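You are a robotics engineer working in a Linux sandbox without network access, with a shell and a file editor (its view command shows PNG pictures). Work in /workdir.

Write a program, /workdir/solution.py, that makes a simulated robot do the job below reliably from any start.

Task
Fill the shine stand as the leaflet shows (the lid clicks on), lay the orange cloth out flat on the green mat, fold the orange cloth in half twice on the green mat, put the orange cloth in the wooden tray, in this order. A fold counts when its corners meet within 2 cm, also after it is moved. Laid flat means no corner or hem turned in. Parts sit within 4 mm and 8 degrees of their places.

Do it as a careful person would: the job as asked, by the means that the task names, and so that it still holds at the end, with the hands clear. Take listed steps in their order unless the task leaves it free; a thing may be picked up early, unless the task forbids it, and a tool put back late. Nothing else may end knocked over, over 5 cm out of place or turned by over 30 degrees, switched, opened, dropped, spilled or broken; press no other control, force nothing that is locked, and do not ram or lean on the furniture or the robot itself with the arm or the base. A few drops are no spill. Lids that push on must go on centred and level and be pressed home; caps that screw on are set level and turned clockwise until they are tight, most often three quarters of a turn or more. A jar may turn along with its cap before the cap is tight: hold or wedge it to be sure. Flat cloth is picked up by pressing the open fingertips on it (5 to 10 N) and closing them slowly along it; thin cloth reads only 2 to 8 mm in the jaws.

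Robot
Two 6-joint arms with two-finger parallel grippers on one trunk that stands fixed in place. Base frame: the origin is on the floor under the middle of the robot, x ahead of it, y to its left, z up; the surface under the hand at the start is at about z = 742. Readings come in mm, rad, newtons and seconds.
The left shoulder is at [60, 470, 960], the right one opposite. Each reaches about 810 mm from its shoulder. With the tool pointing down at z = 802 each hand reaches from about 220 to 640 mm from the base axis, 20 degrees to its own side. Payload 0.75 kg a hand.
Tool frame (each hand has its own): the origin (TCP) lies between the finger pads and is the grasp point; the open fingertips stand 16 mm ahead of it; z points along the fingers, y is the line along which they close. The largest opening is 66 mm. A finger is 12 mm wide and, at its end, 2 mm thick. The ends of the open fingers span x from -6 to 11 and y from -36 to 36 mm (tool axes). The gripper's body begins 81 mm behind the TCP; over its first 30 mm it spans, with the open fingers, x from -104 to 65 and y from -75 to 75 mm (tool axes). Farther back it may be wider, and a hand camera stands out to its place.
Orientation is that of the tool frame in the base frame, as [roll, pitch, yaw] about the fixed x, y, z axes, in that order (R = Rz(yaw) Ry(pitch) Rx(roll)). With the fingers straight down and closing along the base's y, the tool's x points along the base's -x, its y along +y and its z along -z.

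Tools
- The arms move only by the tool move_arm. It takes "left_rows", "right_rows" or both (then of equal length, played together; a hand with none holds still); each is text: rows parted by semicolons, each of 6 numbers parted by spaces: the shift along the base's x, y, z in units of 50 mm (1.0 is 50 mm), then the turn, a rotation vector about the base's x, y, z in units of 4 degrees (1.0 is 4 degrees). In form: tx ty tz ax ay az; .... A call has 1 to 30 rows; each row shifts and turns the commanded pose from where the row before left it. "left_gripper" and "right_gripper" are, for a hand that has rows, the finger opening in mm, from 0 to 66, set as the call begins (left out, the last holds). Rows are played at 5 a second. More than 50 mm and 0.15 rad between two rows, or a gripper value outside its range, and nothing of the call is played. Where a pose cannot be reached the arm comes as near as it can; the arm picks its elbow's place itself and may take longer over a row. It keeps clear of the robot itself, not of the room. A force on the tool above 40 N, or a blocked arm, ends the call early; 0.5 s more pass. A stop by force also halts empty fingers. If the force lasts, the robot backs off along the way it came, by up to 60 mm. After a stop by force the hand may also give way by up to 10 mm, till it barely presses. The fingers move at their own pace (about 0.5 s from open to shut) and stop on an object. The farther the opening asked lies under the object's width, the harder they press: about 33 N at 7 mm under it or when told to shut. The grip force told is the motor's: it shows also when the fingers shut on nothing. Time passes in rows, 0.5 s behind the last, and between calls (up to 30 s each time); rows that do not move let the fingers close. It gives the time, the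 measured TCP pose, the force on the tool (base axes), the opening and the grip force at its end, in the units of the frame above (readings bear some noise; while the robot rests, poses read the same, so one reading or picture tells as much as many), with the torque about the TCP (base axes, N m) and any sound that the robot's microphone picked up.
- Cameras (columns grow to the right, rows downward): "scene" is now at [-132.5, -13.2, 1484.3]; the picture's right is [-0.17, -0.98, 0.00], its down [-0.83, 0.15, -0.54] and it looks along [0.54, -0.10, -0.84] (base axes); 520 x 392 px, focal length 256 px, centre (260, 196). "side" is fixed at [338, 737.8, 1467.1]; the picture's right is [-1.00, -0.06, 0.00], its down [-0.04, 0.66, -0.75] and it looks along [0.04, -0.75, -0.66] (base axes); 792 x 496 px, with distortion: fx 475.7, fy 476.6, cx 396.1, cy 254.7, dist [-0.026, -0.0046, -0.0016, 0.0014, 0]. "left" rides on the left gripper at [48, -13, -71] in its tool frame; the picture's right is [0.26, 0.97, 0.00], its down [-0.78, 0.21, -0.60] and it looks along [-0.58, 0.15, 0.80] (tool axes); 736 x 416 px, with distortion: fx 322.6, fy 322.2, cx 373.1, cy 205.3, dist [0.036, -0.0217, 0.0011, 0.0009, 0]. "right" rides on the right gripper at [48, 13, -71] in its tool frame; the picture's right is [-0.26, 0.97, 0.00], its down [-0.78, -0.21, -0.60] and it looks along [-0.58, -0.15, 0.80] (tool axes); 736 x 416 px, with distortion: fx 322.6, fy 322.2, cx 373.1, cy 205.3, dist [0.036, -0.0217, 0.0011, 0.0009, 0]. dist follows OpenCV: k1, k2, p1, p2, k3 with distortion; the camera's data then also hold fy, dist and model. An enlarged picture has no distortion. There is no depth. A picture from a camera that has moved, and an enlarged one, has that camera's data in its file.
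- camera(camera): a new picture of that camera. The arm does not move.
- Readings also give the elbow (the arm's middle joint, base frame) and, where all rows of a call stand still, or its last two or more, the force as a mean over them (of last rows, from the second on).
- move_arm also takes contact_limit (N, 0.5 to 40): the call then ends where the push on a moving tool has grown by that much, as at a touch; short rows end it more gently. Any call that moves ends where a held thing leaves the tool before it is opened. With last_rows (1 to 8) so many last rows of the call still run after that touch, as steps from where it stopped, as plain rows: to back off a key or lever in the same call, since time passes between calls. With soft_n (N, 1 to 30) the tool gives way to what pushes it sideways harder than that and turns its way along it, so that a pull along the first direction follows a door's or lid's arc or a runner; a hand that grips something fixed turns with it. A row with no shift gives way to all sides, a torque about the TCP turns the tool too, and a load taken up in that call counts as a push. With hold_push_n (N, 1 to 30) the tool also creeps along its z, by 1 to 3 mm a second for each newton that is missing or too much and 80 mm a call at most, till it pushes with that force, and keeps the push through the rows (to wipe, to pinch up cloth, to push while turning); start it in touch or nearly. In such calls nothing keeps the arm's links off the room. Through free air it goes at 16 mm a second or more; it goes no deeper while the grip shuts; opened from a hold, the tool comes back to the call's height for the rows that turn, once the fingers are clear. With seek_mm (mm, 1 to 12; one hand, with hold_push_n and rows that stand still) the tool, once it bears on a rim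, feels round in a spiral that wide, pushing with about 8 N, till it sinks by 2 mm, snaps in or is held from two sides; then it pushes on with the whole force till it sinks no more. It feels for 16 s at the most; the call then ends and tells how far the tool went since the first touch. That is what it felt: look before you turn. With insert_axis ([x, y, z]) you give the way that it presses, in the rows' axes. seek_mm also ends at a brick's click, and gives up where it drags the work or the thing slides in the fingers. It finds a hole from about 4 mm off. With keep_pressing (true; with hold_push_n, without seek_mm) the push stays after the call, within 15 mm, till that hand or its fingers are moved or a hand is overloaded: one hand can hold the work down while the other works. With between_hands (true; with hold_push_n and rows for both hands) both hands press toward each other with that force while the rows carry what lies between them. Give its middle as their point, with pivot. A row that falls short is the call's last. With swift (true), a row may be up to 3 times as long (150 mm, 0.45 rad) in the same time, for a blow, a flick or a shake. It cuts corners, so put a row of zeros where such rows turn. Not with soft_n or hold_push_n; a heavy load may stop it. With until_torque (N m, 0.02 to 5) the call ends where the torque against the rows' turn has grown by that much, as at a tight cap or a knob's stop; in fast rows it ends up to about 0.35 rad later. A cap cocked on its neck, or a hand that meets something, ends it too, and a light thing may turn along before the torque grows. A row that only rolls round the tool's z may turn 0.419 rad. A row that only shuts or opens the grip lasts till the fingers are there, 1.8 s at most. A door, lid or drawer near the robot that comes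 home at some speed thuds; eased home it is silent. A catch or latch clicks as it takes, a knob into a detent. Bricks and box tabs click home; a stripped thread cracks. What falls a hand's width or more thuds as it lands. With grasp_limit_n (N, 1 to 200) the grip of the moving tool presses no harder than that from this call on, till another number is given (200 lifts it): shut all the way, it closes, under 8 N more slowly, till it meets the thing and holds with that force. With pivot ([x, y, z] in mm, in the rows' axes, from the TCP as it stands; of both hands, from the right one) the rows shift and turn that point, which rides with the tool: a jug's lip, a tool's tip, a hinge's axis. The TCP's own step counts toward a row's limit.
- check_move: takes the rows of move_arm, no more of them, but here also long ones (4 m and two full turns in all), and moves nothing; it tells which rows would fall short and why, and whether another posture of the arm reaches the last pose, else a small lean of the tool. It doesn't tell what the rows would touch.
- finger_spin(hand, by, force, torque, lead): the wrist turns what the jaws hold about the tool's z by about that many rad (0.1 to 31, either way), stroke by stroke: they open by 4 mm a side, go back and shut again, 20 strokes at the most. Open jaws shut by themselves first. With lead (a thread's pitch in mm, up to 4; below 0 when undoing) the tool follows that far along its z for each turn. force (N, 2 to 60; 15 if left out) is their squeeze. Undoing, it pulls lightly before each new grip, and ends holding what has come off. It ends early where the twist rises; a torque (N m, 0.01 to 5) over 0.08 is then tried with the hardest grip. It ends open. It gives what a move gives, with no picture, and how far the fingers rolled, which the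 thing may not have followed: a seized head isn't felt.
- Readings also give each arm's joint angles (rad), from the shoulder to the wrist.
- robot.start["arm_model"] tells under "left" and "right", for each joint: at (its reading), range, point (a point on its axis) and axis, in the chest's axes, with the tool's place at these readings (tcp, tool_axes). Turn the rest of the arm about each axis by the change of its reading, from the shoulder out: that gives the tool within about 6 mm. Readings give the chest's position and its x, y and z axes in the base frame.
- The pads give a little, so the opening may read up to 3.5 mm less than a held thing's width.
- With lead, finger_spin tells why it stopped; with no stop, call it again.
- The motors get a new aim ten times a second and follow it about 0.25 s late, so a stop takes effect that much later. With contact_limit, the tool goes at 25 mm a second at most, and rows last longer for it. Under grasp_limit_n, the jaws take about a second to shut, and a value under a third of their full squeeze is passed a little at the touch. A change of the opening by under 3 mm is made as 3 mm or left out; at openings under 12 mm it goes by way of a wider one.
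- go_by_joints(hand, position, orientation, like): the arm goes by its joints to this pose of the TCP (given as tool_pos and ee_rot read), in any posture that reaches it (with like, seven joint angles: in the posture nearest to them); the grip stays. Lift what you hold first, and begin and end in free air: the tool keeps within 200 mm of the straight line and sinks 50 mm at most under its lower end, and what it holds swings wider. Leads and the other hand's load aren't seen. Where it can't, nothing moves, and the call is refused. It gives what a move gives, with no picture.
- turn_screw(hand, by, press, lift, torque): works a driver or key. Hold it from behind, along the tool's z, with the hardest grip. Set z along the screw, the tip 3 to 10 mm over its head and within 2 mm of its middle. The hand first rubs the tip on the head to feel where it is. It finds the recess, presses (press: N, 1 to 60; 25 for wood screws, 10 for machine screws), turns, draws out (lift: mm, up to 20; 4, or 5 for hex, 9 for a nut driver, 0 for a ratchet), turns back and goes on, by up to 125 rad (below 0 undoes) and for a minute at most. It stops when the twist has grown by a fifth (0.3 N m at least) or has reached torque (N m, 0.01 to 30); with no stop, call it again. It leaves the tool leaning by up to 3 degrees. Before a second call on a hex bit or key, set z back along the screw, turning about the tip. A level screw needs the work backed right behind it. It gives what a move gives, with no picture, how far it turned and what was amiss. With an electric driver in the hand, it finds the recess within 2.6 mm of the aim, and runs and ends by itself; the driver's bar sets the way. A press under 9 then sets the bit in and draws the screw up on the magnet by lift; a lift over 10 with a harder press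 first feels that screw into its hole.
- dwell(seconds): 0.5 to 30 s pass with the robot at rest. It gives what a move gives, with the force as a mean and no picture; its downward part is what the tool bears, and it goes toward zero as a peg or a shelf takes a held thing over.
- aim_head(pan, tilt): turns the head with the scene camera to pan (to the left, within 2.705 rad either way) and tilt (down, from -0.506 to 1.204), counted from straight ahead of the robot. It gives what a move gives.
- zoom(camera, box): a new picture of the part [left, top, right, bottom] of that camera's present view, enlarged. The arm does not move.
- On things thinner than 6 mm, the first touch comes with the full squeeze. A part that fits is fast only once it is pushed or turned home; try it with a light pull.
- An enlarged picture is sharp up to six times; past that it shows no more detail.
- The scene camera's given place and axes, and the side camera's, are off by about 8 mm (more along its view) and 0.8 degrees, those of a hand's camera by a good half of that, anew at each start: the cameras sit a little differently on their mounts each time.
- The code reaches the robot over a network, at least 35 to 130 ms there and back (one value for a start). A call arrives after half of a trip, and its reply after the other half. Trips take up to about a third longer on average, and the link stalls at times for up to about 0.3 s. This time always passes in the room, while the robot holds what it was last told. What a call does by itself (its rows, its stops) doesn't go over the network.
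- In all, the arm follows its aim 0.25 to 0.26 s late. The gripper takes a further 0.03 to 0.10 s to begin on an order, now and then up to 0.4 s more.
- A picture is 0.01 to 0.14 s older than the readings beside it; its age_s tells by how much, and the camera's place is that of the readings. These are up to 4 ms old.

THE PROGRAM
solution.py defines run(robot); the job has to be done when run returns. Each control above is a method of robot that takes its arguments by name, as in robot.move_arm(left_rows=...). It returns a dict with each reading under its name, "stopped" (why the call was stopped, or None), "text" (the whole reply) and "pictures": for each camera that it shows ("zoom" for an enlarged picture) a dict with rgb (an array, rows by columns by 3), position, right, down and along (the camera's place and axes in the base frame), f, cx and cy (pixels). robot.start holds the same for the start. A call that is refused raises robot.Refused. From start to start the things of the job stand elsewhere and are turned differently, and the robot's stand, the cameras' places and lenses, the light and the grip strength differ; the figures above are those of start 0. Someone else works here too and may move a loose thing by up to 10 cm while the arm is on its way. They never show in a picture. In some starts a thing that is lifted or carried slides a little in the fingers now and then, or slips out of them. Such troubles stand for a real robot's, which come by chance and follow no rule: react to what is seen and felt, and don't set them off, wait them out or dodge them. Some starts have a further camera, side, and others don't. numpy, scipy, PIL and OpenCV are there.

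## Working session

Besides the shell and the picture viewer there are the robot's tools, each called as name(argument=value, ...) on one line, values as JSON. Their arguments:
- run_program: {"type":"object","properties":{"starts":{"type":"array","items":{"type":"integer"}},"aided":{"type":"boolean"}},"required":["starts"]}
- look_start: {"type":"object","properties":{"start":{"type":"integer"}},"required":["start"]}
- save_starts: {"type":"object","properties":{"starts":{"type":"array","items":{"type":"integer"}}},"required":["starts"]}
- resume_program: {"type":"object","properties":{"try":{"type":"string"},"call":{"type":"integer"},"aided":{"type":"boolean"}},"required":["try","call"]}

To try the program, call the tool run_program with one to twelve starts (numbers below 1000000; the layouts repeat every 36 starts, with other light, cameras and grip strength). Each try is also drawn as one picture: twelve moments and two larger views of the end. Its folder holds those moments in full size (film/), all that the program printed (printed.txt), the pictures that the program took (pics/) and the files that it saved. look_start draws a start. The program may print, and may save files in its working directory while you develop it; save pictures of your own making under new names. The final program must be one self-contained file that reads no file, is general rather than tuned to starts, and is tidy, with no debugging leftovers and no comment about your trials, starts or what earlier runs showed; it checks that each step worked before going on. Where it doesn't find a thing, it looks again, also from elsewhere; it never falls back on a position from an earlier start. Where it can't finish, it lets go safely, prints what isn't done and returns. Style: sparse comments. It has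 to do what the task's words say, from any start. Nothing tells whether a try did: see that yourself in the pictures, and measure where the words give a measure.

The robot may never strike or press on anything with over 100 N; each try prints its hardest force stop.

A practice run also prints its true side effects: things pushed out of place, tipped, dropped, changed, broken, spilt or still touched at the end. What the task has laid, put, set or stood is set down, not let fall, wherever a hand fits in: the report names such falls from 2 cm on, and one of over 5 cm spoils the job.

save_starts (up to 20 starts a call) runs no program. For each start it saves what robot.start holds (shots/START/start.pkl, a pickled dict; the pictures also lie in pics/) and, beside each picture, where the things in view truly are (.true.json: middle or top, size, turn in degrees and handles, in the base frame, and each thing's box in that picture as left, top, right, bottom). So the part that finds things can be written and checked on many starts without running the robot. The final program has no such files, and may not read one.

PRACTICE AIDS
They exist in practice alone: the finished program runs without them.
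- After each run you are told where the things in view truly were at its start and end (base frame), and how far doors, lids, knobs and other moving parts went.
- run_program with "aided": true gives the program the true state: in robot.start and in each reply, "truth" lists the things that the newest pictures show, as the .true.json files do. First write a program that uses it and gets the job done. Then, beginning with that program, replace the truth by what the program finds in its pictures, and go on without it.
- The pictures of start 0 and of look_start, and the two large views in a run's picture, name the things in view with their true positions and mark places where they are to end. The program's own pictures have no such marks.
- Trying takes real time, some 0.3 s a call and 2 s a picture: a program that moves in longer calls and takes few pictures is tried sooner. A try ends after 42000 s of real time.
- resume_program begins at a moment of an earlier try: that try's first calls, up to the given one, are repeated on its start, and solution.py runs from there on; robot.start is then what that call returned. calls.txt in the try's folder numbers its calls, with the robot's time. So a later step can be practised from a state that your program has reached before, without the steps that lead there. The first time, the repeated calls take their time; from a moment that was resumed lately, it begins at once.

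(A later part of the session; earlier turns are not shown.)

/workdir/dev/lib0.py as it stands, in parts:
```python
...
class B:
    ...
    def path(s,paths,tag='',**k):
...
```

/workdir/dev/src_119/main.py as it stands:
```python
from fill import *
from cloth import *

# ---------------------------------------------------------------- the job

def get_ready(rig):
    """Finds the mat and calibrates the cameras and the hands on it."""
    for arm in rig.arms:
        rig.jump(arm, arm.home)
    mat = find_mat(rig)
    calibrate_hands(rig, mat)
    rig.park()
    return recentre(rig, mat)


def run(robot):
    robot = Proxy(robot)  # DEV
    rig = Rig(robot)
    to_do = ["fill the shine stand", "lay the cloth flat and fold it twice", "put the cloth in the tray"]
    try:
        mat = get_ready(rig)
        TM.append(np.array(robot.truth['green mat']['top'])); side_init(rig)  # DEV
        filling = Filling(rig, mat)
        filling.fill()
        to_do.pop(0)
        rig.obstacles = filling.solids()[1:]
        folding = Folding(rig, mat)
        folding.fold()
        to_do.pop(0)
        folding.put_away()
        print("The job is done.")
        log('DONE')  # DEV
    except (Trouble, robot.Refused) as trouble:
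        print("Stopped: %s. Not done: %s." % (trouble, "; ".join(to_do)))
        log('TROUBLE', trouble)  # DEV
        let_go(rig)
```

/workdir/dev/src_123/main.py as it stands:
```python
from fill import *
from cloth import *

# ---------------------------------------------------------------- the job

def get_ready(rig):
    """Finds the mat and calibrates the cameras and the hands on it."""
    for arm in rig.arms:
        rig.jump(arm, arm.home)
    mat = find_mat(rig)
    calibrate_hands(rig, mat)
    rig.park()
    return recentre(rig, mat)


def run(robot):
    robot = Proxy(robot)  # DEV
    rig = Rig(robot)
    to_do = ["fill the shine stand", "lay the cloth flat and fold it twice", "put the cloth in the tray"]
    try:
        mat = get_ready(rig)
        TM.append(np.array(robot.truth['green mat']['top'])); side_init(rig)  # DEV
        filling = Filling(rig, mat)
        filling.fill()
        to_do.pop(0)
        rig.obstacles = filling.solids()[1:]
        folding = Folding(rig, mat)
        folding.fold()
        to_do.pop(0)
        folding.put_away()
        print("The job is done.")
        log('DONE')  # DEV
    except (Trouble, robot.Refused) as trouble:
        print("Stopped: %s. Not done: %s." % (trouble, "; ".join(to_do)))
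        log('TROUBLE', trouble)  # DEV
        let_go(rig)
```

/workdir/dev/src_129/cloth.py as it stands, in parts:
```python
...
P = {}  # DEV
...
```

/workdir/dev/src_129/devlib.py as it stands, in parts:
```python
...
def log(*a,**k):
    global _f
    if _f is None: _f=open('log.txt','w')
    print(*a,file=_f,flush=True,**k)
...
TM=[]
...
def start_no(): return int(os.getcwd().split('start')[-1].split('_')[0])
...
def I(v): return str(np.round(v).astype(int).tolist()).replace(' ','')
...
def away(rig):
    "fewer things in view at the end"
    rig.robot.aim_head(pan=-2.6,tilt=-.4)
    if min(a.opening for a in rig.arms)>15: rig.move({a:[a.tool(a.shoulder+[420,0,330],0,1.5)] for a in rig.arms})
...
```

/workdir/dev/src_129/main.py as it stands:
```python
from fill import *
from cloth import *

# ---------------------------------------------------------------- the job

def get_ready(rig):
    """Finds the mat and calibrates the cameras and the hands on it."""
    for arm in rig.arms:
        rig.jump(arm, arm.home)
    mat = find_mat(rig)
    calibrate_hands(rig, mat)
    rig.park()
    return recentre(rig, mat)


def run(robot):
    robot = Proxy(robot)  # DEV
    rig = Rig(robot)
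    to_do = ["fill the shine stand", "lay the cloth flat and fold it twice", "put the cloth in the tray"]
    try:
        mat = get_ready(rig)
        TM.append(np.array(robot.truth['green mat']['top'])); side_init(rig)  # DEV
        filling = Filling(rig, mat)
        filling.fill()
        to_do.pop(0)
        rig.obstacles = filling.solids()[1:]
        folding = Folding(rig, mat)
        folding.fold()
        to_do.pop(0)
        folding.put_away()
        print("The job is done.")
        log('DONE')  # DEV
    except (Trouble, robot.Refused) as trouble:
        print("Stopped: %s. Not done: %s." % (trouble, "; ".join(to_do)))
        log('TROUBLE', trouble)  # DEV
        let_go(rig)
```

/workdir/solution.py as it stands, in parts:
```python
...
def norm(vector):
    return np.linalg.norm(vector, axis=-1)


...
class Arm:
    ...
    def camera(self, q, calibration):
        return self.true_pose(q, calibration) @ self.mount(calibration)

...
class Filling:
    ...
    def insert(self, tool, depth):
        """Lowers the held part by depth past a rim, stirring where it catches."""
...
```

```bash
cd /workdir && cat dev/sum.sh dev/logs.sh; cat > dev/full.py <<'EOF'
import sys; sys.path.insert(0,'/workdir/src')
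import main
from devlib import *
V={}
def run(robot):
    made=[]; R=main.Rig
    def rig_(r): made.append(R(r)); return made[-1]
    main.Rig=rig_
    main.P.update(V.get(main.start_no(),{})); main.run(robot)
    rig=made[0]; rig.robot.camera(camera='scene'); t=rig.robot.truth
    goals={'small wax tin':(0.5,375,20),'white lotion bottle':(0.5,280,41),'red shine brush':(60.5,350,21),'dauber':(61,259,59),'blue tin lid':(0.5,375,32)}
    c=np.array(t['orange cloth']['own_corners'])
    log('END parts %.1f'%max(norm(np.array(t[n]['centre'])-TM[0]-g) for n,g in goals.items()),'corners %.1f'%norm(c[:,None]-c[None]).max(),I(c.mean(0)-TM[0]),'calls',len(rig.robot.calls))
    away(rig)
EOF
cp dev/full.py solution.py
```

```text
#!/bin/bash
for d in $(ls -dv /workdir/runs/$1_*); do echo "${d##*_start}: $(grep -E 'ALL|TROUBLE|STOPPED|REFUSED|TEXT|RESULT' $d/log.txt | grep -vE "snap|TEXT close" | sed 's/stopped in row//; s/; the commanded.*//; s/, approached as far.*(row/ (row/' | sed "s|RESULT ||" | cut -c1-${2:-90} | head -14 | tr '\n' '|') $(grep -A20 Traceback $d/printed.txt | tail -3)"; done
#!/bin/bash
for d in /workdir/runs/$1*; do basename $d; grep -v "^start\|^\[\[\|^state" $d/log.txt | sed "s/'F', \[[^]]*\], //g; s/sides.*//; s/np.float64//g" | cut -c1-${2:-220}; done
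```

run_program(starts=[936,937,938,939,940,941,942,943,944,945,946,947], aided=true)

```text
start 936: the program ran to its end; ended at 535 s after 359 calls; force stops 0; side effects: none; picture: runs/129_start936/film.png
truly, at the start (base frame, mm): small wax tin middle [300.0, 303.0, 754.0], turned -103.0 degrees; white lotion bottle middle [324.0, 372.0, 775.0], turned -62.0 degrees; red shine brush middle [318.0, 179.0, 755.0], turned 57.0 degrees; dauber middle [405.0, 330.0, 797.0], turned -90.0 degrees; blue tin lid middle [480.0, 353.0, 745.0], turned -23.0 degrees; orange cloth middle [514.0, -100.0, 753.0], its own corners [[633.0, -42.0, 745.0], [636.0, -200.0, 743.0], [414.0, -211.0, 743.0], [396.0, 55.0, 743.0]], 52% lying open; green mat top [495.0, -100.0, 742.0], turned -90.0 degrees; wooden tray top [465.0, -450.0, 745.0], turned -90.0 degrees; steel shank middle [355.0, 450.0, 762.0], turned 0.0 degrees; cork filler middle [460.0, 450.0, 762.0], turned 0.0 degrees; pale heel lift middle [355.0, 541.0, 763.0], turned -90.0 degrees; dark heel lift middle [460.0, 541.0, 763.0], turned -90.0 degrees; steel toe plate middle [566.0, 538.0, 761.0], turned -90.0 degrees
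truly, at the end (base frame, mm): white lotion bottle middle [497.0, 179.0, 783.0], turned -76.0 degrees; red shine brush middle [555.0, 250.0, 763.0], turned 90.0 degrees; blue tin lid middle [495.0, 276.0, 774.0], turned -97.0 degrees; orange cloth middle [462.0, -443.0, 750.0], its own corners [[550.0, -369.0, 753.0], [549.0, -374.0, 746.0], [550.0, -376.0, 747.0], [539.0, -381.0, 751.0]], 25% lying open; green mat top [495.0, -100.0, 742.0], turned -90.0 degrees; wooden tray top [465.0, -450.0, 745.0], turned -90.0 degrees; steel shank middle [355.0, 450.0, 762.0], turned 0.0 degrees; pale heel lift middle [355.0, 541.0, 763.0], turned -90.0 degrees; cork filler middle [460.0, 450.0, 762.0], turned 0.0 degrees; dark heel lift middle [460.0, 541.0, 763.0], turned -90.0 degrees; wooden tray middle [465.0, -450.0, 753.0], turned -90.0 degrees; steel toe plate middle [566.0, 538.0, 761.0], turned -90.0 degrees; ribbed top piece middle [565.0, 636.0, 763.0], turned -90.0 degrees
The job is done.

start 937: the program ran to its end; ended at 570 s after 382 calls; force stops 0; side effects: none; picture: runs/129_start937/film.png
truly, at the start (base frame, mm): small wax tin middle [241.0, 160.0, 754.0], turned 138.0 degrees; white lotion bottle middle [260.0, 334.0, 775.0], turned 57.0 degrees; red shine brush middle [347.0, 161.0, 756.0], turned 128.0 degrees; dauber middle [355.0, 330.0, 797.0], turned -90.0 degrees; blue tin lid middle [252.0, 263.0, 745.0], turned 96.0 degrees; orange cloth middle [457.0, -59.0, 753.0], its own corners [[545.0, 43.0, 744.0], [607.0, -102.0, 743.0], [417.0, -199.0, 743.0], [280.0, 29.0, 743.0]], 52% lying open; green mat top [445.0, -100.0, 742.0], turned -90.0 degrees; wooden tray top [415.0, -450.0, 745.0], turned -90.0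 degrees; cork filler middle [410.0, 450.0, 762.0], turned 0.0 degrees; steel shank middle [305.0, 450.0, 762.0], turned 0.0 degrees; dark heel lift middle [410.0, 541.0, 763.0], turned -90.0 degrees; pale heel lift middle [305.0, 541.0, 763.0], turned -90.0 degrees
truly, at the end (base frame, mm): small wax tin middle [445.0, 274.0, 762.0], turned 125.0 degrees; white lotion bottle middle [445.0, 181.0, 783.0], turned 28.0 degrees; red shine brush middle [505.0, 251.0, 763.0], turned 90.0 degrees; dauber middle [506.0, 158.0, 801.0], turned -111.0 degrees; blue tin lid middle [445.0, 274.0, 774.0], turned 113.0 degrees; orange cloth middle [411.0, -448.0, 750.0], its own corners [[505.0, -379.0, 752.0], [497.0, -382.0, 746.0], [500.0, -381.0, 747.0], [491.0, -385.0, 750.0]], 26% lying open; green mat top [445.0, -100.0, 742.0], turned -90.0 degrees; wooden tray top [415.0, -450.0, 745.0], turned -90.0 degrees; steel shank middle [305.0, 450.0, 762.0], turned 0.0 degrees; pale heel lift middle [305.0, 541.0, 763.0], turned -90.0 degrees; cork filler middle [410.0, 450.0, 762.0], turned 0.0 degrees; wooden tray middle [415.0, -450.0, 753.0], turned -90.0 degrees
The job is done.

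start 938: the program ran to its end; ended at 543 s after 353 calls; force stops 0; side effects: none; picture: runs/129_start938/film.png
truly, at the start (base frame, mm): small wax tin middle [346.0, 220.0, 754.0], turned -91.0 degrees; white lotion bottle middle [277.0, 337.0, 775.0], turned 16.0 degrees; red shine brush middle [412.0, 205.0, 755.0], turned -93.0 degrees; dauber middle [405.0, 330.0, 797.0], turned -90.0 degrees; blue tin lid middle [487.0, 374.0, 745.0], turned 3.0 degrees; orange cloth middle [465.0, -57.0, 753.0], its own corners [[538.0, 55.0, 744.0], [622.0, -76.0, 743.0], [438.0, -206.0, 743.0], [276.0, 5.0, 743.0]], 52% lying open; green mat top [495.0, -100.0, 742.0], turned -90.0 degrees; wooden tray top [465.0, -450.0, 745.0], turned -90.0 degrees; cork filler middle [460.0, 450.0, 762.0], turned 0.0 degrees; steel shank middle [355.0, 450.0, 762.0], turned 0.0 degrees; dark heel lift middle [460.0, 541.0, 763.0], turned -90.0 degrees; pale heel lift middle [355.0, 541.0, 763.0], turned -90.0 degrees; steel toe plate middle [566.0, 538.0, 761.0], turned -90.0 degrees
truly, at the end (base frame, mm): small wax tin middle [495.0, 275.0, 762.0], turned -74.0 degrees; white lotion bottle middle [495.0, 181.0, 783.0], turned 15.0 degrees; red shine brush middle [557.0, 251.0, 763.0], turned -90.0 degrees; dauber middle [556.0, 159.0, 801.0], turned -104.0 degrees; blue tin lid middle [495.0, 275.0, 774.0], turned -72.0 degrees; orange cloth middle [464.0, -445.0, 750.0], its own corners [[556.0, -372.0, 751.0], [550.0, -378.0, 746.0], [553.0, -380.0, 747.0], [543.0, -377.0, 749.0]], 26% lying open; green mat top [495.0, -100.0, 742.0], turned -90.0 degrees; wooden tray top [465.0, -450.0, 745.0], turned -90.0 degrees; steel shank middle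 [355.0, 450.0, 762.0], turned 0.0 degrees; pale heel lift middle [355.0, 541.0, 763.0], turned -90.0 degrees; cork filler middle [460.0, 450.0, 762.0], turned 0.0 degrees; dark heel lift middle [460.0, 541.0, 763.0], turned -90.0 degrees; dark heel lift middle [355.0, 636.0, 763.0], turned -90.0 degrees; wooden tray middle [465.0, -450.0, 753.0], turned -90.0 degrees; pale heel lift middle [460.0, 636.0, 763.0], turned -90.0 degrees; steel toe plate middle [566.0, 538.0, 761.0], turned -90.0 degrees
The job is done.

start 939: the program ran to its end; ended at 452 s after 317 calls; force stops 0; side effects: none; picture: runs/129_start939/film.png
truly, at the start (base frame, mm): small wax tin middle [305.0, 183.0, 754.0], turned 148.0 degrees; white lotion bottle middle [502.0, 366.0, 775.0], turned 154.0 degrees; red shine brush middle [406.0, 233.0, 755.0], turned -81.0 degrees; dauber middle [405.0, 330.0, 797.0], turned -90.0 degrees; blue tin lid middle [332.0, 305.0, 745.0], turned -2.0 degrees; orange cloth middle [461.0, -102.0, 753.0], its own corners [[550.0, -2.0, 744.0], [613.0, -147.0, 743.0], [410.0, -242.0, 743.0], [287.0, -8.0, 743.0]], 52% lying open; green mat top [495.0, -100.0, 742.0], turned -90.0 degrees; wooden tray top [465.0, -450.0, 745.0], turned -90.0 degrees; steel shank middle [355.0, 450.0, 762.0], turned 0.0 degrees; cork filler middle [460.0, 450.0, 762.0], turned 0.0 degrees; pale heel lift middle [355.0, 541.0, 763.0], turned -90.0 degrees
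truly, at the end (base frame, mm): small wax tin middle [495.0, 275.0, 762.0], turned 178.0 degrees; white lotion bottle middle [495.0, 180.0, 783.0], turned 140.0 degrees; red shine brush middle [556.0, 249.0, 763.0], turned -90.0 degrees; dauber middle [556.0, 159.0, 801.0], turned -105.0 degrees; blue tin lid middle [495.0, 275.0, 774.0], turned -2.0 degrees; orange cloth middle [459.0, -444.0, 750.0], its own corners [[549.0, -370.0, 750.0], [542.0, -371.0, 746.0], [545.0, -375.0, 747.0], [537.0, -377.0, 749.0]], 25% lying open; green mat top [495.0, -100.0, 742.0], turned -90.0 degrees; wooden tray top [465.0, -450.0, 745.0], turned -90.0 degrees; steel shank middle [355.0, 450.0, 762.0], turned 0.0 degrees; cork filler middle [460.0, 450.0, 762.0], turned 0.0 degrees; wooden tray middle [465.0, -450.0, 753.0], turned -90.0 degrees
The job is done.

start 940: the program ran to its end; ended at 472 s after 327 calls; force stops 0; side effects: none; picture: runs/129_start940/film.png
truly, at the start (base frame, mm): small wax tin middle [480.0, 358.0, 754.0], turned 55.0 degrees; white lotion bottle middle [297.0, 305.0, 775.0], turned -129.0 degrees; red shine brush middle [370.0, 193.0, 755.0], turned 87.0 degrees; dauber middle [405.0, 330.0, 797.0], turned -90.0 degrees; blue tin lid middle [298.0, 380.0, 745.0], turned 7.0 degrees; orange cloth middle [519.0, -73.0, 753.0], its own corners [[587.0, 41.0, 745.0], [676.0, -89.0, 743.0], [500.0, -219.0, 743.0], [331.0, -14.0, 743.0]], 52% lying open; green mat top [495.0, -100.0, 742.0], turned -90.0 degrees; wooden tray top [465.0, -450.0, 745.0], turned -90.0 degrees; steel shank middle [355.0, 450.0, 762.0], turned 0.0 degrees; cork filler middle [460.0, 450.0, 762.0], turned 0.0 degrees; pale heel lift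 middle [355.0, 541.0, 763.0], turned -90.0 degrees; wooden tray middle [465.0, -450.0, 753.0], turned -90.0 degrees; dark heel lift middle [460.0, 541.0, 763.0], turned -90.0 degrees
truly, at the end (base frame, mm): small wax tin middle [495.0, 276.0, 762.0], turned -50.0 degrees; red shine brush middle [555.0, 251.0, 763.0], turned 90.0 degrees; dauber middle [555.0, 159.0, 801.0], turned -105.0 degrees; blue tin lid middle [495.0, 276.0, 774.0], turned 52.0 degrees; orange cloth middle [459.0, -445.0, 750.0], its own corners [[551.0, -375.0, 752.0], [543.0, -377.0, 746.0], [548.0, -377.0, 747.0], [538.0, -382.0, 750.0]], 26% lying open; green mat top [495.0, -100.0, 742.0], turned -90.0 degrees; wooden tray top [465.0, -450.0, 745.0], turned -90.0 degrees; steel shank middle [355.0, 450.0, 762.0], turned 0.0 degrees; pale heel lift middle [355.0, 541.0, 763.0], turned -90.0 degrees; cork filler middle [460.0, 450.0, 762.0], turned 0.0 degrees; dark heel lift middle [460.0, 541.0, 763.0], turned -90.0 degrees; wooden tray middle [465.0, -450.0, 753.0], turned -90.0 degrees; steel toe plate middle [566.0, 538.0, 761.0], turned -90.0 degrees
The job is done.

start 941: the program ran to its end; ended at 496 s after 344 calls; force stops 0; side effects: none; picture: runs/129_start941/film.png
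truly, at the start (base frame, mm): small wax tin middle [346.0, 110.0, 754.0], turned 154.0 degrees; white lotion bottle middle [350.0, 238.0, 775.0], turned -147.0 degrees; red shine brush middle [446.0, 107.0, 756.0], turned 115.0 degrees; dauber middle [455.0, 280.0, 797.0], turned -90.0 degrees; blue tin lid middle [590.0, 302.0, 745.0], turned -35.0 degrees; orange cloth middle [527.0, -128.0, 753.0], its own corners [[588.0, -10.0, 744.0], [685.0, -136.0, 743.0], [512.0, -275.0, 743.0], [336.0, -83.0, 743.0]], 51% lying open; green mat top [545.0, -150.0, 742.0], turned -90.0 degrees; wooden tray top [515.0, -500.0, 745.0], turned -90.0 degrees; steel shank middle [405.0, 400.0, 762.0], turned 0.0 degrees; cork filler middle [510.0, 400.0, 762.0], turned 0.0 degrees; pale heel lift middle [405.0, 491.0, 763.0], turned -90.0 degrees; dark heel lift middle [510.0, 491.0, 763.0], turned -90.0 degrees; wooden tray middle [515.0, -500.0, 753.0], turned -90.0 degrees
truly, at the end (base frame, mm): small wax tin middle [545.0, 226.0, 762.0], turned -173.0 degrees; white lotion bottle middle [546.0, 131.0, 783.0], turned -131.0 degrees; red shine brush middle [606.0, 200.0, 763.0], turned 90.0 degrees; dauber middle [607.0, 109.0, 801.0], turned -96.0 degrees; blue tin lid middle [545.0, 226.0, 774.0], turned 11.0 degrees; orange cloth middle [510.0, -495.0, 750.0], its own corners [[599.0, -428.0, 755.0], [596.0, -427.0, 746.0], [601.0, -427.0, 746.0], [586.0, -433.0, 752.0]], 26% lying open; green mat top [545.0, -150.0, 742.0], turned -90.0 degrees; wooden tray top [515.0, -500.0, 745.0], turned -90.0 degrees; dark heel lift middle [510.0, 491.0, 763.0], turned -90.0 degrees; cork filler middle [510.0, 400.0, 762.0], turned 0.0 degrees; wooden tray middle [515.0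, -500.0, 753.0], turned -90.0 degrees; steel toe plate middle [616.0, 489.0, 761.0], turned -90.0 degrees
The job is done.

start 942: the program ran to its end; ended at 467 s after 328 calls; force stops 0; side effects: none; picture: runs/129_start942/film.png
truly, at the start (base frame, mm): small wax tin middle [318.0, 138.0, 756.0], turned -92.0 degrees; white lotion bottle middle [314.0, 367.0, 775.0], turned -25.0 degrees; red shine brush middle [323.0, 255.0, 755.0], turned 140.0 degrees; dauber middle [405.0, 330.0, 797.0], turned -90.0 degrees; blue tin lid middle [543.0, 363.0, 745.0], turned -177.0 degrees; orange cloth middle [486.0, -140.0, 753.0], its own corners [[595.0, -63.0, 744.0], [622.0, -219.0, 743.0], [403.0, -266.0, 743.0], [335.0, -11.0, 743.0]], 52% lying open; green mat top [495.0, -100.0, 742.0], turned -90.0 degrees; wooden tray top [465.0, -450.0, 745.0], turned -90.0 degrees; steel shank middle [355.0, 450.0, 762.0], turned 0.0 degrees; cork filler middle [460.0, 450.0, 762.0], turned 0.0 degrees
truly, at the end (base frame, mm): small wax tin middle [495.0, 276.0, 762.0], turned -77.0 degrees; red shine brush middle [555.0, 251.0, 763.0], turned 90.0 degrees; dauber middle [556.0, 159.0, 801.0], turned -105.0 degrees; blue tin lid middle [495.0, 276.0, 774.0], turned -147.0 degrees; orange cloth middle [465.0, -449.0, 750.0], its own corners [[556.0, -379.0, 751.0], [545.0, -376.0, 746.0], [543.0, -375.0, 747.0], [546.0, -388.0, 750.0]], 26% lying open; green mat top [495.0, -100.0, 742.0], turned -90.0 degrees; wooden tray top [465.0, -450.0, 745.0], turned -90.0 degrees; steel shank middle [355.0, 450.0, 762.0], turned 0.0 degrees; pale heel lift middle [355.0, 541.0, 763.0], turned -90.0 degrees; cork filler middle [460.0, 450.0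, 762.0], turned 0.0 degrees; dark heel lift middle [460.0, 541.0, 763.0], turned -90.0 degrees; wooden tray middle [465.0, -450.0, 753.0], turned -90.0 degrees; steel toe plate middle [566.0, 538.0, 761.0], turned -90.0 degrees
The job is done.

start 943: the program ran to its end; ended at 471 s after 329 calls; force stops 0; side effects: none; picture: runs/129_start943/film.png
truly, at the start (base frame, mm): small wax tin middle [250.0, 124.0, 754.0], turned -81.0 degrees; white lotion bottle middle [274.0, 306.0, 775.0], turned 52.0 degrees; red shine brush middle [348.0, 124.0, 755.0], turned 99.0 degrees; dauber middle [355.0, 280.0, 797.0], turned -90.0 degrees; blue tin lid middle [246.0, 223.0, 745.0], turned 100.0 degrees; orange cloth middle [448.0, -110.0, 753.0], its own corners [[516.0, 4.0, 744.0], [603.0, -128.0, 743.0], [424.0, -259.0, 743.0], [261.0, -54.0, 743.0]], 51% lying open; green mat top [445.0, -150.0, 742.0], turned -90.0 degrees; wooden tray top [415.0, -500.0, 745.0], turned -90.0 degrees; steel shank middle [305.0, 400.0, 762.0], turned 0.0 degrees; cork filler middle [410.0, 400.0, 762.0], turned 0.0 degrees; pale heel lift middle [305.0, 491.0, 763.0], turned -90.0 degrees; dark heel lift middle [410.0, 491.0, 763.0], turned -90.0 degrees
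truly, at the end (base frame, mm): small wax tin middle [445.0, 226.0, 762.0], turned -111.0 degrees; white lotion bottle middle [445.0, 131.0, 783.0], turned 37.0 degrees; red shine brush middle [507.0, 200.0, 763.0], turned 90.0 degrees; dauber middle [506.0, 108.0, 801.0], turned -105.0 degrees; blue tin lid middle [445.0, 226.0, 774.0], turned 130.0 degrees; orange cloth middle [413.0, -491.0, 750.0], its own corners [[507.0, -417.0, 750.0], [498.0, -425.0, 746.0], [502.0, -427.0, 747.0], [496.0, -423.0, 749.0]], 26% lying open; green mat top [445.0, -150.0, 742.0], turned -90.0 degrees; wooden tray top [415.0, -500.0, 745.0], turned -90.0 degrees; pale heel lift middle [305.0, 491.0, 763.0], turned -90.0 degrees; steel shank middle [305.0, 400.0, 762.0], turned 0.0 degrees; dark heel lift middle [410.0, 491.0, 763.0], turned -90.0 degrees; dark heel lift middle [305.0, 586.0, 763.0], turned -90.0 degrees; cork filler middle [410.0, 400.0, 762.0], turned 0.0 degrees; wooden tray middle [415.0, -500.0, 753.0], turned -90.0 degrees
The job is done.

start 944: the program ran to its end; ended at 616 s after 377 calls; force stops 0; side effects: none; picture: runs/129_start944/film.png
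truly, at the start (base frame, mm): small wax tin middle [295.0, 96.0, 754.0], turned 152.0 degrees; white lotion bottle middle [288.0, 283.0, 775.0], turned -95.0 degrees; red shine brush middle [386.0, 135.0, 755.0], turned 112.0 degrees; dauber middle [405.0, 230.0, 797.0], turned -90.0 degrees; blue tin lid middle [295.0, 210.0, 745.0], turned -87.0 degrees; orange cloth middle [543.0, -167.0, 753.0], its own corners [[643.0, -81.0, 744.0], [688.0, -232.0, 743.0], [471.0, -297.0, 743.0], [381.0, -54.0, 743.0]], 52% lying open; green mat top [495.0, -200.0, 742.0], turned -90.0 degrees; wooden tray top [465.0, -550.0, 745.0], turned -90.0 degrees; steel shank middle [355.0, 350.0, 762.0], turned 0.0 degrees; cork filler middle [460.0, 350.0, 762.0], turned 0.0 degrees; pale heel lift middle [355.0, 441.0, 763.0], turned -90.0 degrees; dark heel lift middle [460.0, 441.0, 763.0], turned -90.0 degrees
truly, at the end (base frame, mm): small wax tin middle [495.0, 175.0, 762.0], turned 27.0 degrees; white lotion bottle middle [496.0, 80.0, 783.0], turned -124.0 degrees; red shine brush middle [555.0, 151.0, 763.0], turned 90.0 degrees; dauber middle [556.0, 58.0, 801.0], turned -105.0 degrees; blue tin lid middle [495.0, 175.0, 774.0], turned -177.0 degrees; orange cloth middle [462.0, -543.0, 750.0], its own corners [[550.0, -467.0, 750.0], [544.0, -472.0, 746.0], [547.0, -474.0, 747.0], [536.0, -471.0, 750.0]], 25% lying open; green mat top [495.0, -200.0, 742.0], turned -90.0 degrees; wooden tray top [465.0, -550.0, 745.0], turned -90.0 degrees; steel shank middle [355.0, 350.0, 762.0], turned 0.0 degrees; pale heel lift middle [460.0, 536.0, 763.0], turned -90.0 degrees; cork filler middle [460.0, 350.0, 762.0], turned 0.0 degrees; wooden tray middle [465.0, -550.0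, 753.0], turned -90.0 degrees; ribbed top piece middle [565.0, 536.0, 763.0], turned -90.0 degrees
The job is done.

start 945: the program ran to its end; ended at 506 s after 351 calls; force stops 0; side effects: none; picture: runs/129_start945/film.png
truly, at the start (base frame, mm): small wax tin middle [344.0, 171.0, 754.0], turned -172.0 degrees; white lotion bottle middle [506.0, 380.0, 775.0], turned -176.0 degrees; red shine brush middle [409.0, 196.0, 755.0], turned -93.0 degrees; dauber middle [405.0, 330.0, 797.0], turned -90.0 degrees; blue tin lid middle [342.0, 270.0, 745.0], turned 82.0 degrees; orange cloth middle [488.0, -37.0, 753.0], its own corners [[560.0, 77.0, 744.0], [645.0, -58.0, 743.0], [465.0, -181.0, 743.0], [301.0, 26.0, 743.0]], 52% lying open; green mat top [495.0, -100.0, 742.0], turned -90.0 degrees; wooden tray top [465.0, -450.0, 745.0], turned -90.0 degrees; steel shank middle [355.0, 450.0, 762.0], turned 0.0 degrees; cork filler middle [460.0, 450.0, 762.0], turned 0.0 degrees
truly, at the end (base frame, mm): small wax tin middle [495.0, 276.0, 762.0], turned -172.0 degrees; white lotion bottle middle [496.0, 181.0, 783.0], turned 169.0 degrees; red shine brush middle [555.0, 251.0, 763.0], turned -90.0 degrees; dauber middle [556.0, 159.0, 801.0], turned -105.0 degrees; blue tin lid middle [495.0, 276.0, 774.0], turned 92.0 degrees; orange cloth middle [460.0, -442.0, 750.0], its own corners [[551.0, -371.0, 754.0], [549.0, -376.0, 746.0], [552.0, -377.0, 747.0], [536.0, -378.0, 751.0]], 25% lying open; green mat top [495.0, -100.0, 742.0], turned -90.0 degrees; wooden tray top [465.0, -450.0, 745.0], turned -90.0 degrees; wooden tray middle [465.0, -450.0, 753.0], turned -90.0 degrees
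The job is done.

start 946: the program ran to its end; ended at 488 s after 323 calls; force stops 0; side effects: none; picture: runs/129_start946/film.png
truly, at the start (base frame, mm): small wax tin middle [313.0, 166.0, 754.0], turned 143.0 degrees; white lotion bottle middle [367.0, 383.0, 775.0], turned 167.0 degrees; red shine brush middle [405.0, 229.0, 755.0], turned -80.0 degrees; dauber middle [405.0, 330.0, 797.0], turned -90.0 degrees; blue tin lid middle [320.0, 289.0, 745.0], turned -137.0 degrees; orange cloth middle [512.0, -77.0, 753.0], its own corners [[587.0, 33.0, 743.0], [668.0, -104.0, 743.0], [482.0, -224.0, 743.0], [328.0, -10.0, 745.0]], 52% lying open; green mat top [495.0, -100.0, 742.0], turned -90.0 degrees; wooden tray top [465.0, -450.0, 745.0], turned -90.0 degrees; steel shank middle [355.0, 450.0, 762.0], turned 0.0 degrees; cork filler middle [460.0, 450.0, 762.0], turned 0.0 degrees
truly, at the end (base frame, mm): small wax tin middle [495.0, 276.0, 762.0], turned 158.0 degrees; white lotion bottle middle [495.0, 180.0, 783.0], turned 167.0 degrees; red shine brush middle [556.0, 251.0, 763.0], turned -90.0 degrees; dauber middle [556.0, 159.0, 801.0], turned -93.0 degrees; blue tin lid middle [495.0, 276.0, 774.0], turned -153.0 degrees; orange cloth middle [462.0, -448.0, 750.0], its own corners [[552.0, -378.0, 751.0], [543.0, -377.0, 746.0], [543.0, -379.0, 748.0], [542.0, -389.0, 749.0]], 26% lying open; wooden tray top [465.0, -450.0, 745.0], turned -90.0 degrees; steel shank middle [355.0, 450.0, 762.0], turned 0.0 degrees; cork filler middle [460.0, 450.0, 762.0], turned 0.0 degrees; wooden tray middle [465.0, -450.0, 753.0], turned -90.0 degrees
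The job is done.

start 947: the program ran to its end; ended at 482 s after 328 calls; force stops 0; side effects: none; picture: runs/129_start947/film.png
truly, at the start (base frame, mm): small wax tin middle [325.0, 147.0, 754.0], turned -152.0 degrees; white lotion bottle middle [306.0, 364.0, 775.0], turned -131.0 degrees; red shine brush middle [414.0, 207.0, 755.0], turned -83.0 degrees; dauber middle [405.0, 330.0, 797.0], turned -90.0 degrees; blue tin lid middle [334.0, 255.0, 745.0], turned 135.0 degrees; orange cloth middle [540.0, -94.0, 752.0], its own corners [[645.0, -12.0, 744.0], [682.0, -166.0, 743.0], [461.0, -225.0, 743.0], [384.0, 28.0, 743.0]], 53% lying open; green mat top [495.0, -100.0, 742.0], turned -90.0 degrees; wooden tray top [465.0, -450.0, 745.0], turned -90.0 degrees; steel shank middle [355.0, 450.0, 762.0], turned 0.0 degrees; wooden tray middle [465.0, -450.0, 753.0], turned -90.0 degrees
truly, at the end (base frame, mm): small wax tin middle [495.0, 275.0, 762.0], turned -136.0 degrees; white lotion bottle middle [496.0, 180.0, 783.0], turned -130.0 degrees; red shine brush middle [556.0, 251.0, 763.0], turned -90.0 degrees; dauber middle [557.0, 158.0, 801.0], turned -108.0 degrees; blue tin lid middle [495.0, 275.0, 774.0], turned 150.0 degrees; orange cloth middle [463.0, -444.0, 750.0], its own corners [[557.0, -373.0, 751.0], [549.0, -377.0, 746.0], [551.0, -378.0, 747.0], [546.0, -378.0, 750.0]], 26% lying open; green mat top [495.0, -100.0, 742.0], turned -90.0 degrees; wooden tray top [465.0, -450.0, 745.0], turned -90.0 degrees; steel shank middle [355.0, 450.0, 762.0], turned 0.0 degrees; pale heel lift middle [355.0, 541.0, 763.0], turned -90.0 degrees; cork filler middle [460.0, 450.0, 762.0], turned 0.0 degrees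; dark heel lift middle [460.0, 541.0, 763.0], turned -90.0 degrees; wooden tray middle [465.0, -450.0, 753.0], turned -90.0 degrees; pale heel lift middle [460.0, 636.0, 763.0], turned -90.0 degrees; steel toe plate middle [566.0, 538.0, 761.0], turned -90.0 degrees; ribbed top piece middle [565.0, 636.0, 763.0], turned -90.0 degrees
The job is done.
```

```bash
cd /workdir && cp dev/solution_123.py solution.py; for d in runs/129_*; do echo == $d $(grep -E "^END" $d/log.txt); grep -E "SAY|TROUBLE|STOPPED|REFUSED|righting|fallen|ajar|leaning" $d/log.txt | cut -c1-150; done
```

```text
== runs/129_start936 END parts 1.8 corners 16.4 [52,-275,7] calls 358
STOPPED 97 stopped in row 5 (left hand): the held thing left the tool; the commanded pose is now the measured one
  fallen 240 0.99 [329.6 173.1 754.2] [0. 0. 1.] TRUE -0.4 -0.2 0.8 t0
STOPPED 114 stopped in row 4 (left hand): the held thing left the tool; the commanded pose is now the measured one
  fallen 240 0.97 [322.9 172.8 754.2] [ 0.1 -0.1  1. ] TRUE 0.4 0.1 0.8 t0
== runs/129_start937 END parts 1.1 corners 15.4 [53,-282,7] calls 381
  fallen 32 0.82 [265.  174.8 752.7] [-0. -0.  1.] TRUE -0.4 0.3 1.3 t0
  fallen 32 0.81 [264.7 174.8 753.5] [-0.  0.  1.] TRUE -0.0 0.3 0.5 t0
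== runs/129_start938 END parts 1.8 corners 14.1 [56,-277,6] calls 352
  fallen 240 0.99 [407.3 212.5 754.2] [-0.1 -0.   1. ] TRUE -1.3 -0.1 0.8 t0
  fallen 240 0.96 [407.  212.8 754.2] [-0.1 -0.   1. ] TRUE -1.0 -0.4 0.8 t0
== runs/129_start939 END parts 1.1 corners 13.9 [48,-273,6] calls 316
== runs/129_start940 END parts 1.1 corners 14.9 [50,-278,7] calls 326
== runs/129_start941 END parts 1.1 corners 17.2 [50,-279,8] calls 343
== runs/129_start942 END parts 1.1 corners 14.2 [52,-280,6] calls 327
== runs/129_start943 END parts 1.5 corners 12.7 [56,-273,6] calls 328
== runs/129_start944 END parts 1.1 corners 14.6 [49,-271,6] calls 376
  fallen 32 0.82 [320.9 153.3 754.5] [ 0. -0.  1.] TRUE -0.1 -0.2 -0.5 t0
STOPPED 54 stopped in row 8 (left hand): the held thing left the tool; the commanded pose is now the measured one
  fallen 959 0.9 [443.  187.4 761.1] [ 0.5 -0.1 -0.9] TRUE -0.6 -0.1 3.9 t147
righting wax tin 25 3 [-32.  21. 310.  64.  90.   2.] [ 4.4 -0.7 -9. ] [-5.9 -0.  -8.1]
  fallen 632 0.8 [300.8  52.2 764.9] [-0.7 -0.7 -0. ] TRUE -0.1 -0.3 1.1 t90
== runs/129_start945 END parts 1.1 corners 16.8 [52,-276,8] calls 350
  ajar 0.39 [ 0.1  0.2 -5.5  0.   0.1  0. ] TRUE -212.5 -77.5 -23.5 t0
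  fallen 32 0.94 [287.7 196.5 744.8] [ 0. -0.  1.] TRUE -0.3 -0.3 0.2 t0
== runs/129_start946 END parts 1.1 corners 15.0 [50,-281,6] calls 322
== runs/129_start947 END parts 1.4 corners 12.1 [56,-276,6] calls 327
```

```bash
cd /workdir && cp dev/solution_129.py solution.py && python3 dev/lint.py solution.py; grep -n "DEV\|log(\|truth" solution.py | head
```

```text
undefined set() lines 2326
557:    light = np.log(view.rgb[..., :2].sum(2, dtype=np.float32) + 10)
849:    return np.log(blur(rgb, 0.7) + 8)
1023:        colours.append(np.log(sample(blur(view.rgb, 1.2), pixels) + 30))
1587:    logs = np.log(blur(unclipped(rgb), 0.8) + 8)
```

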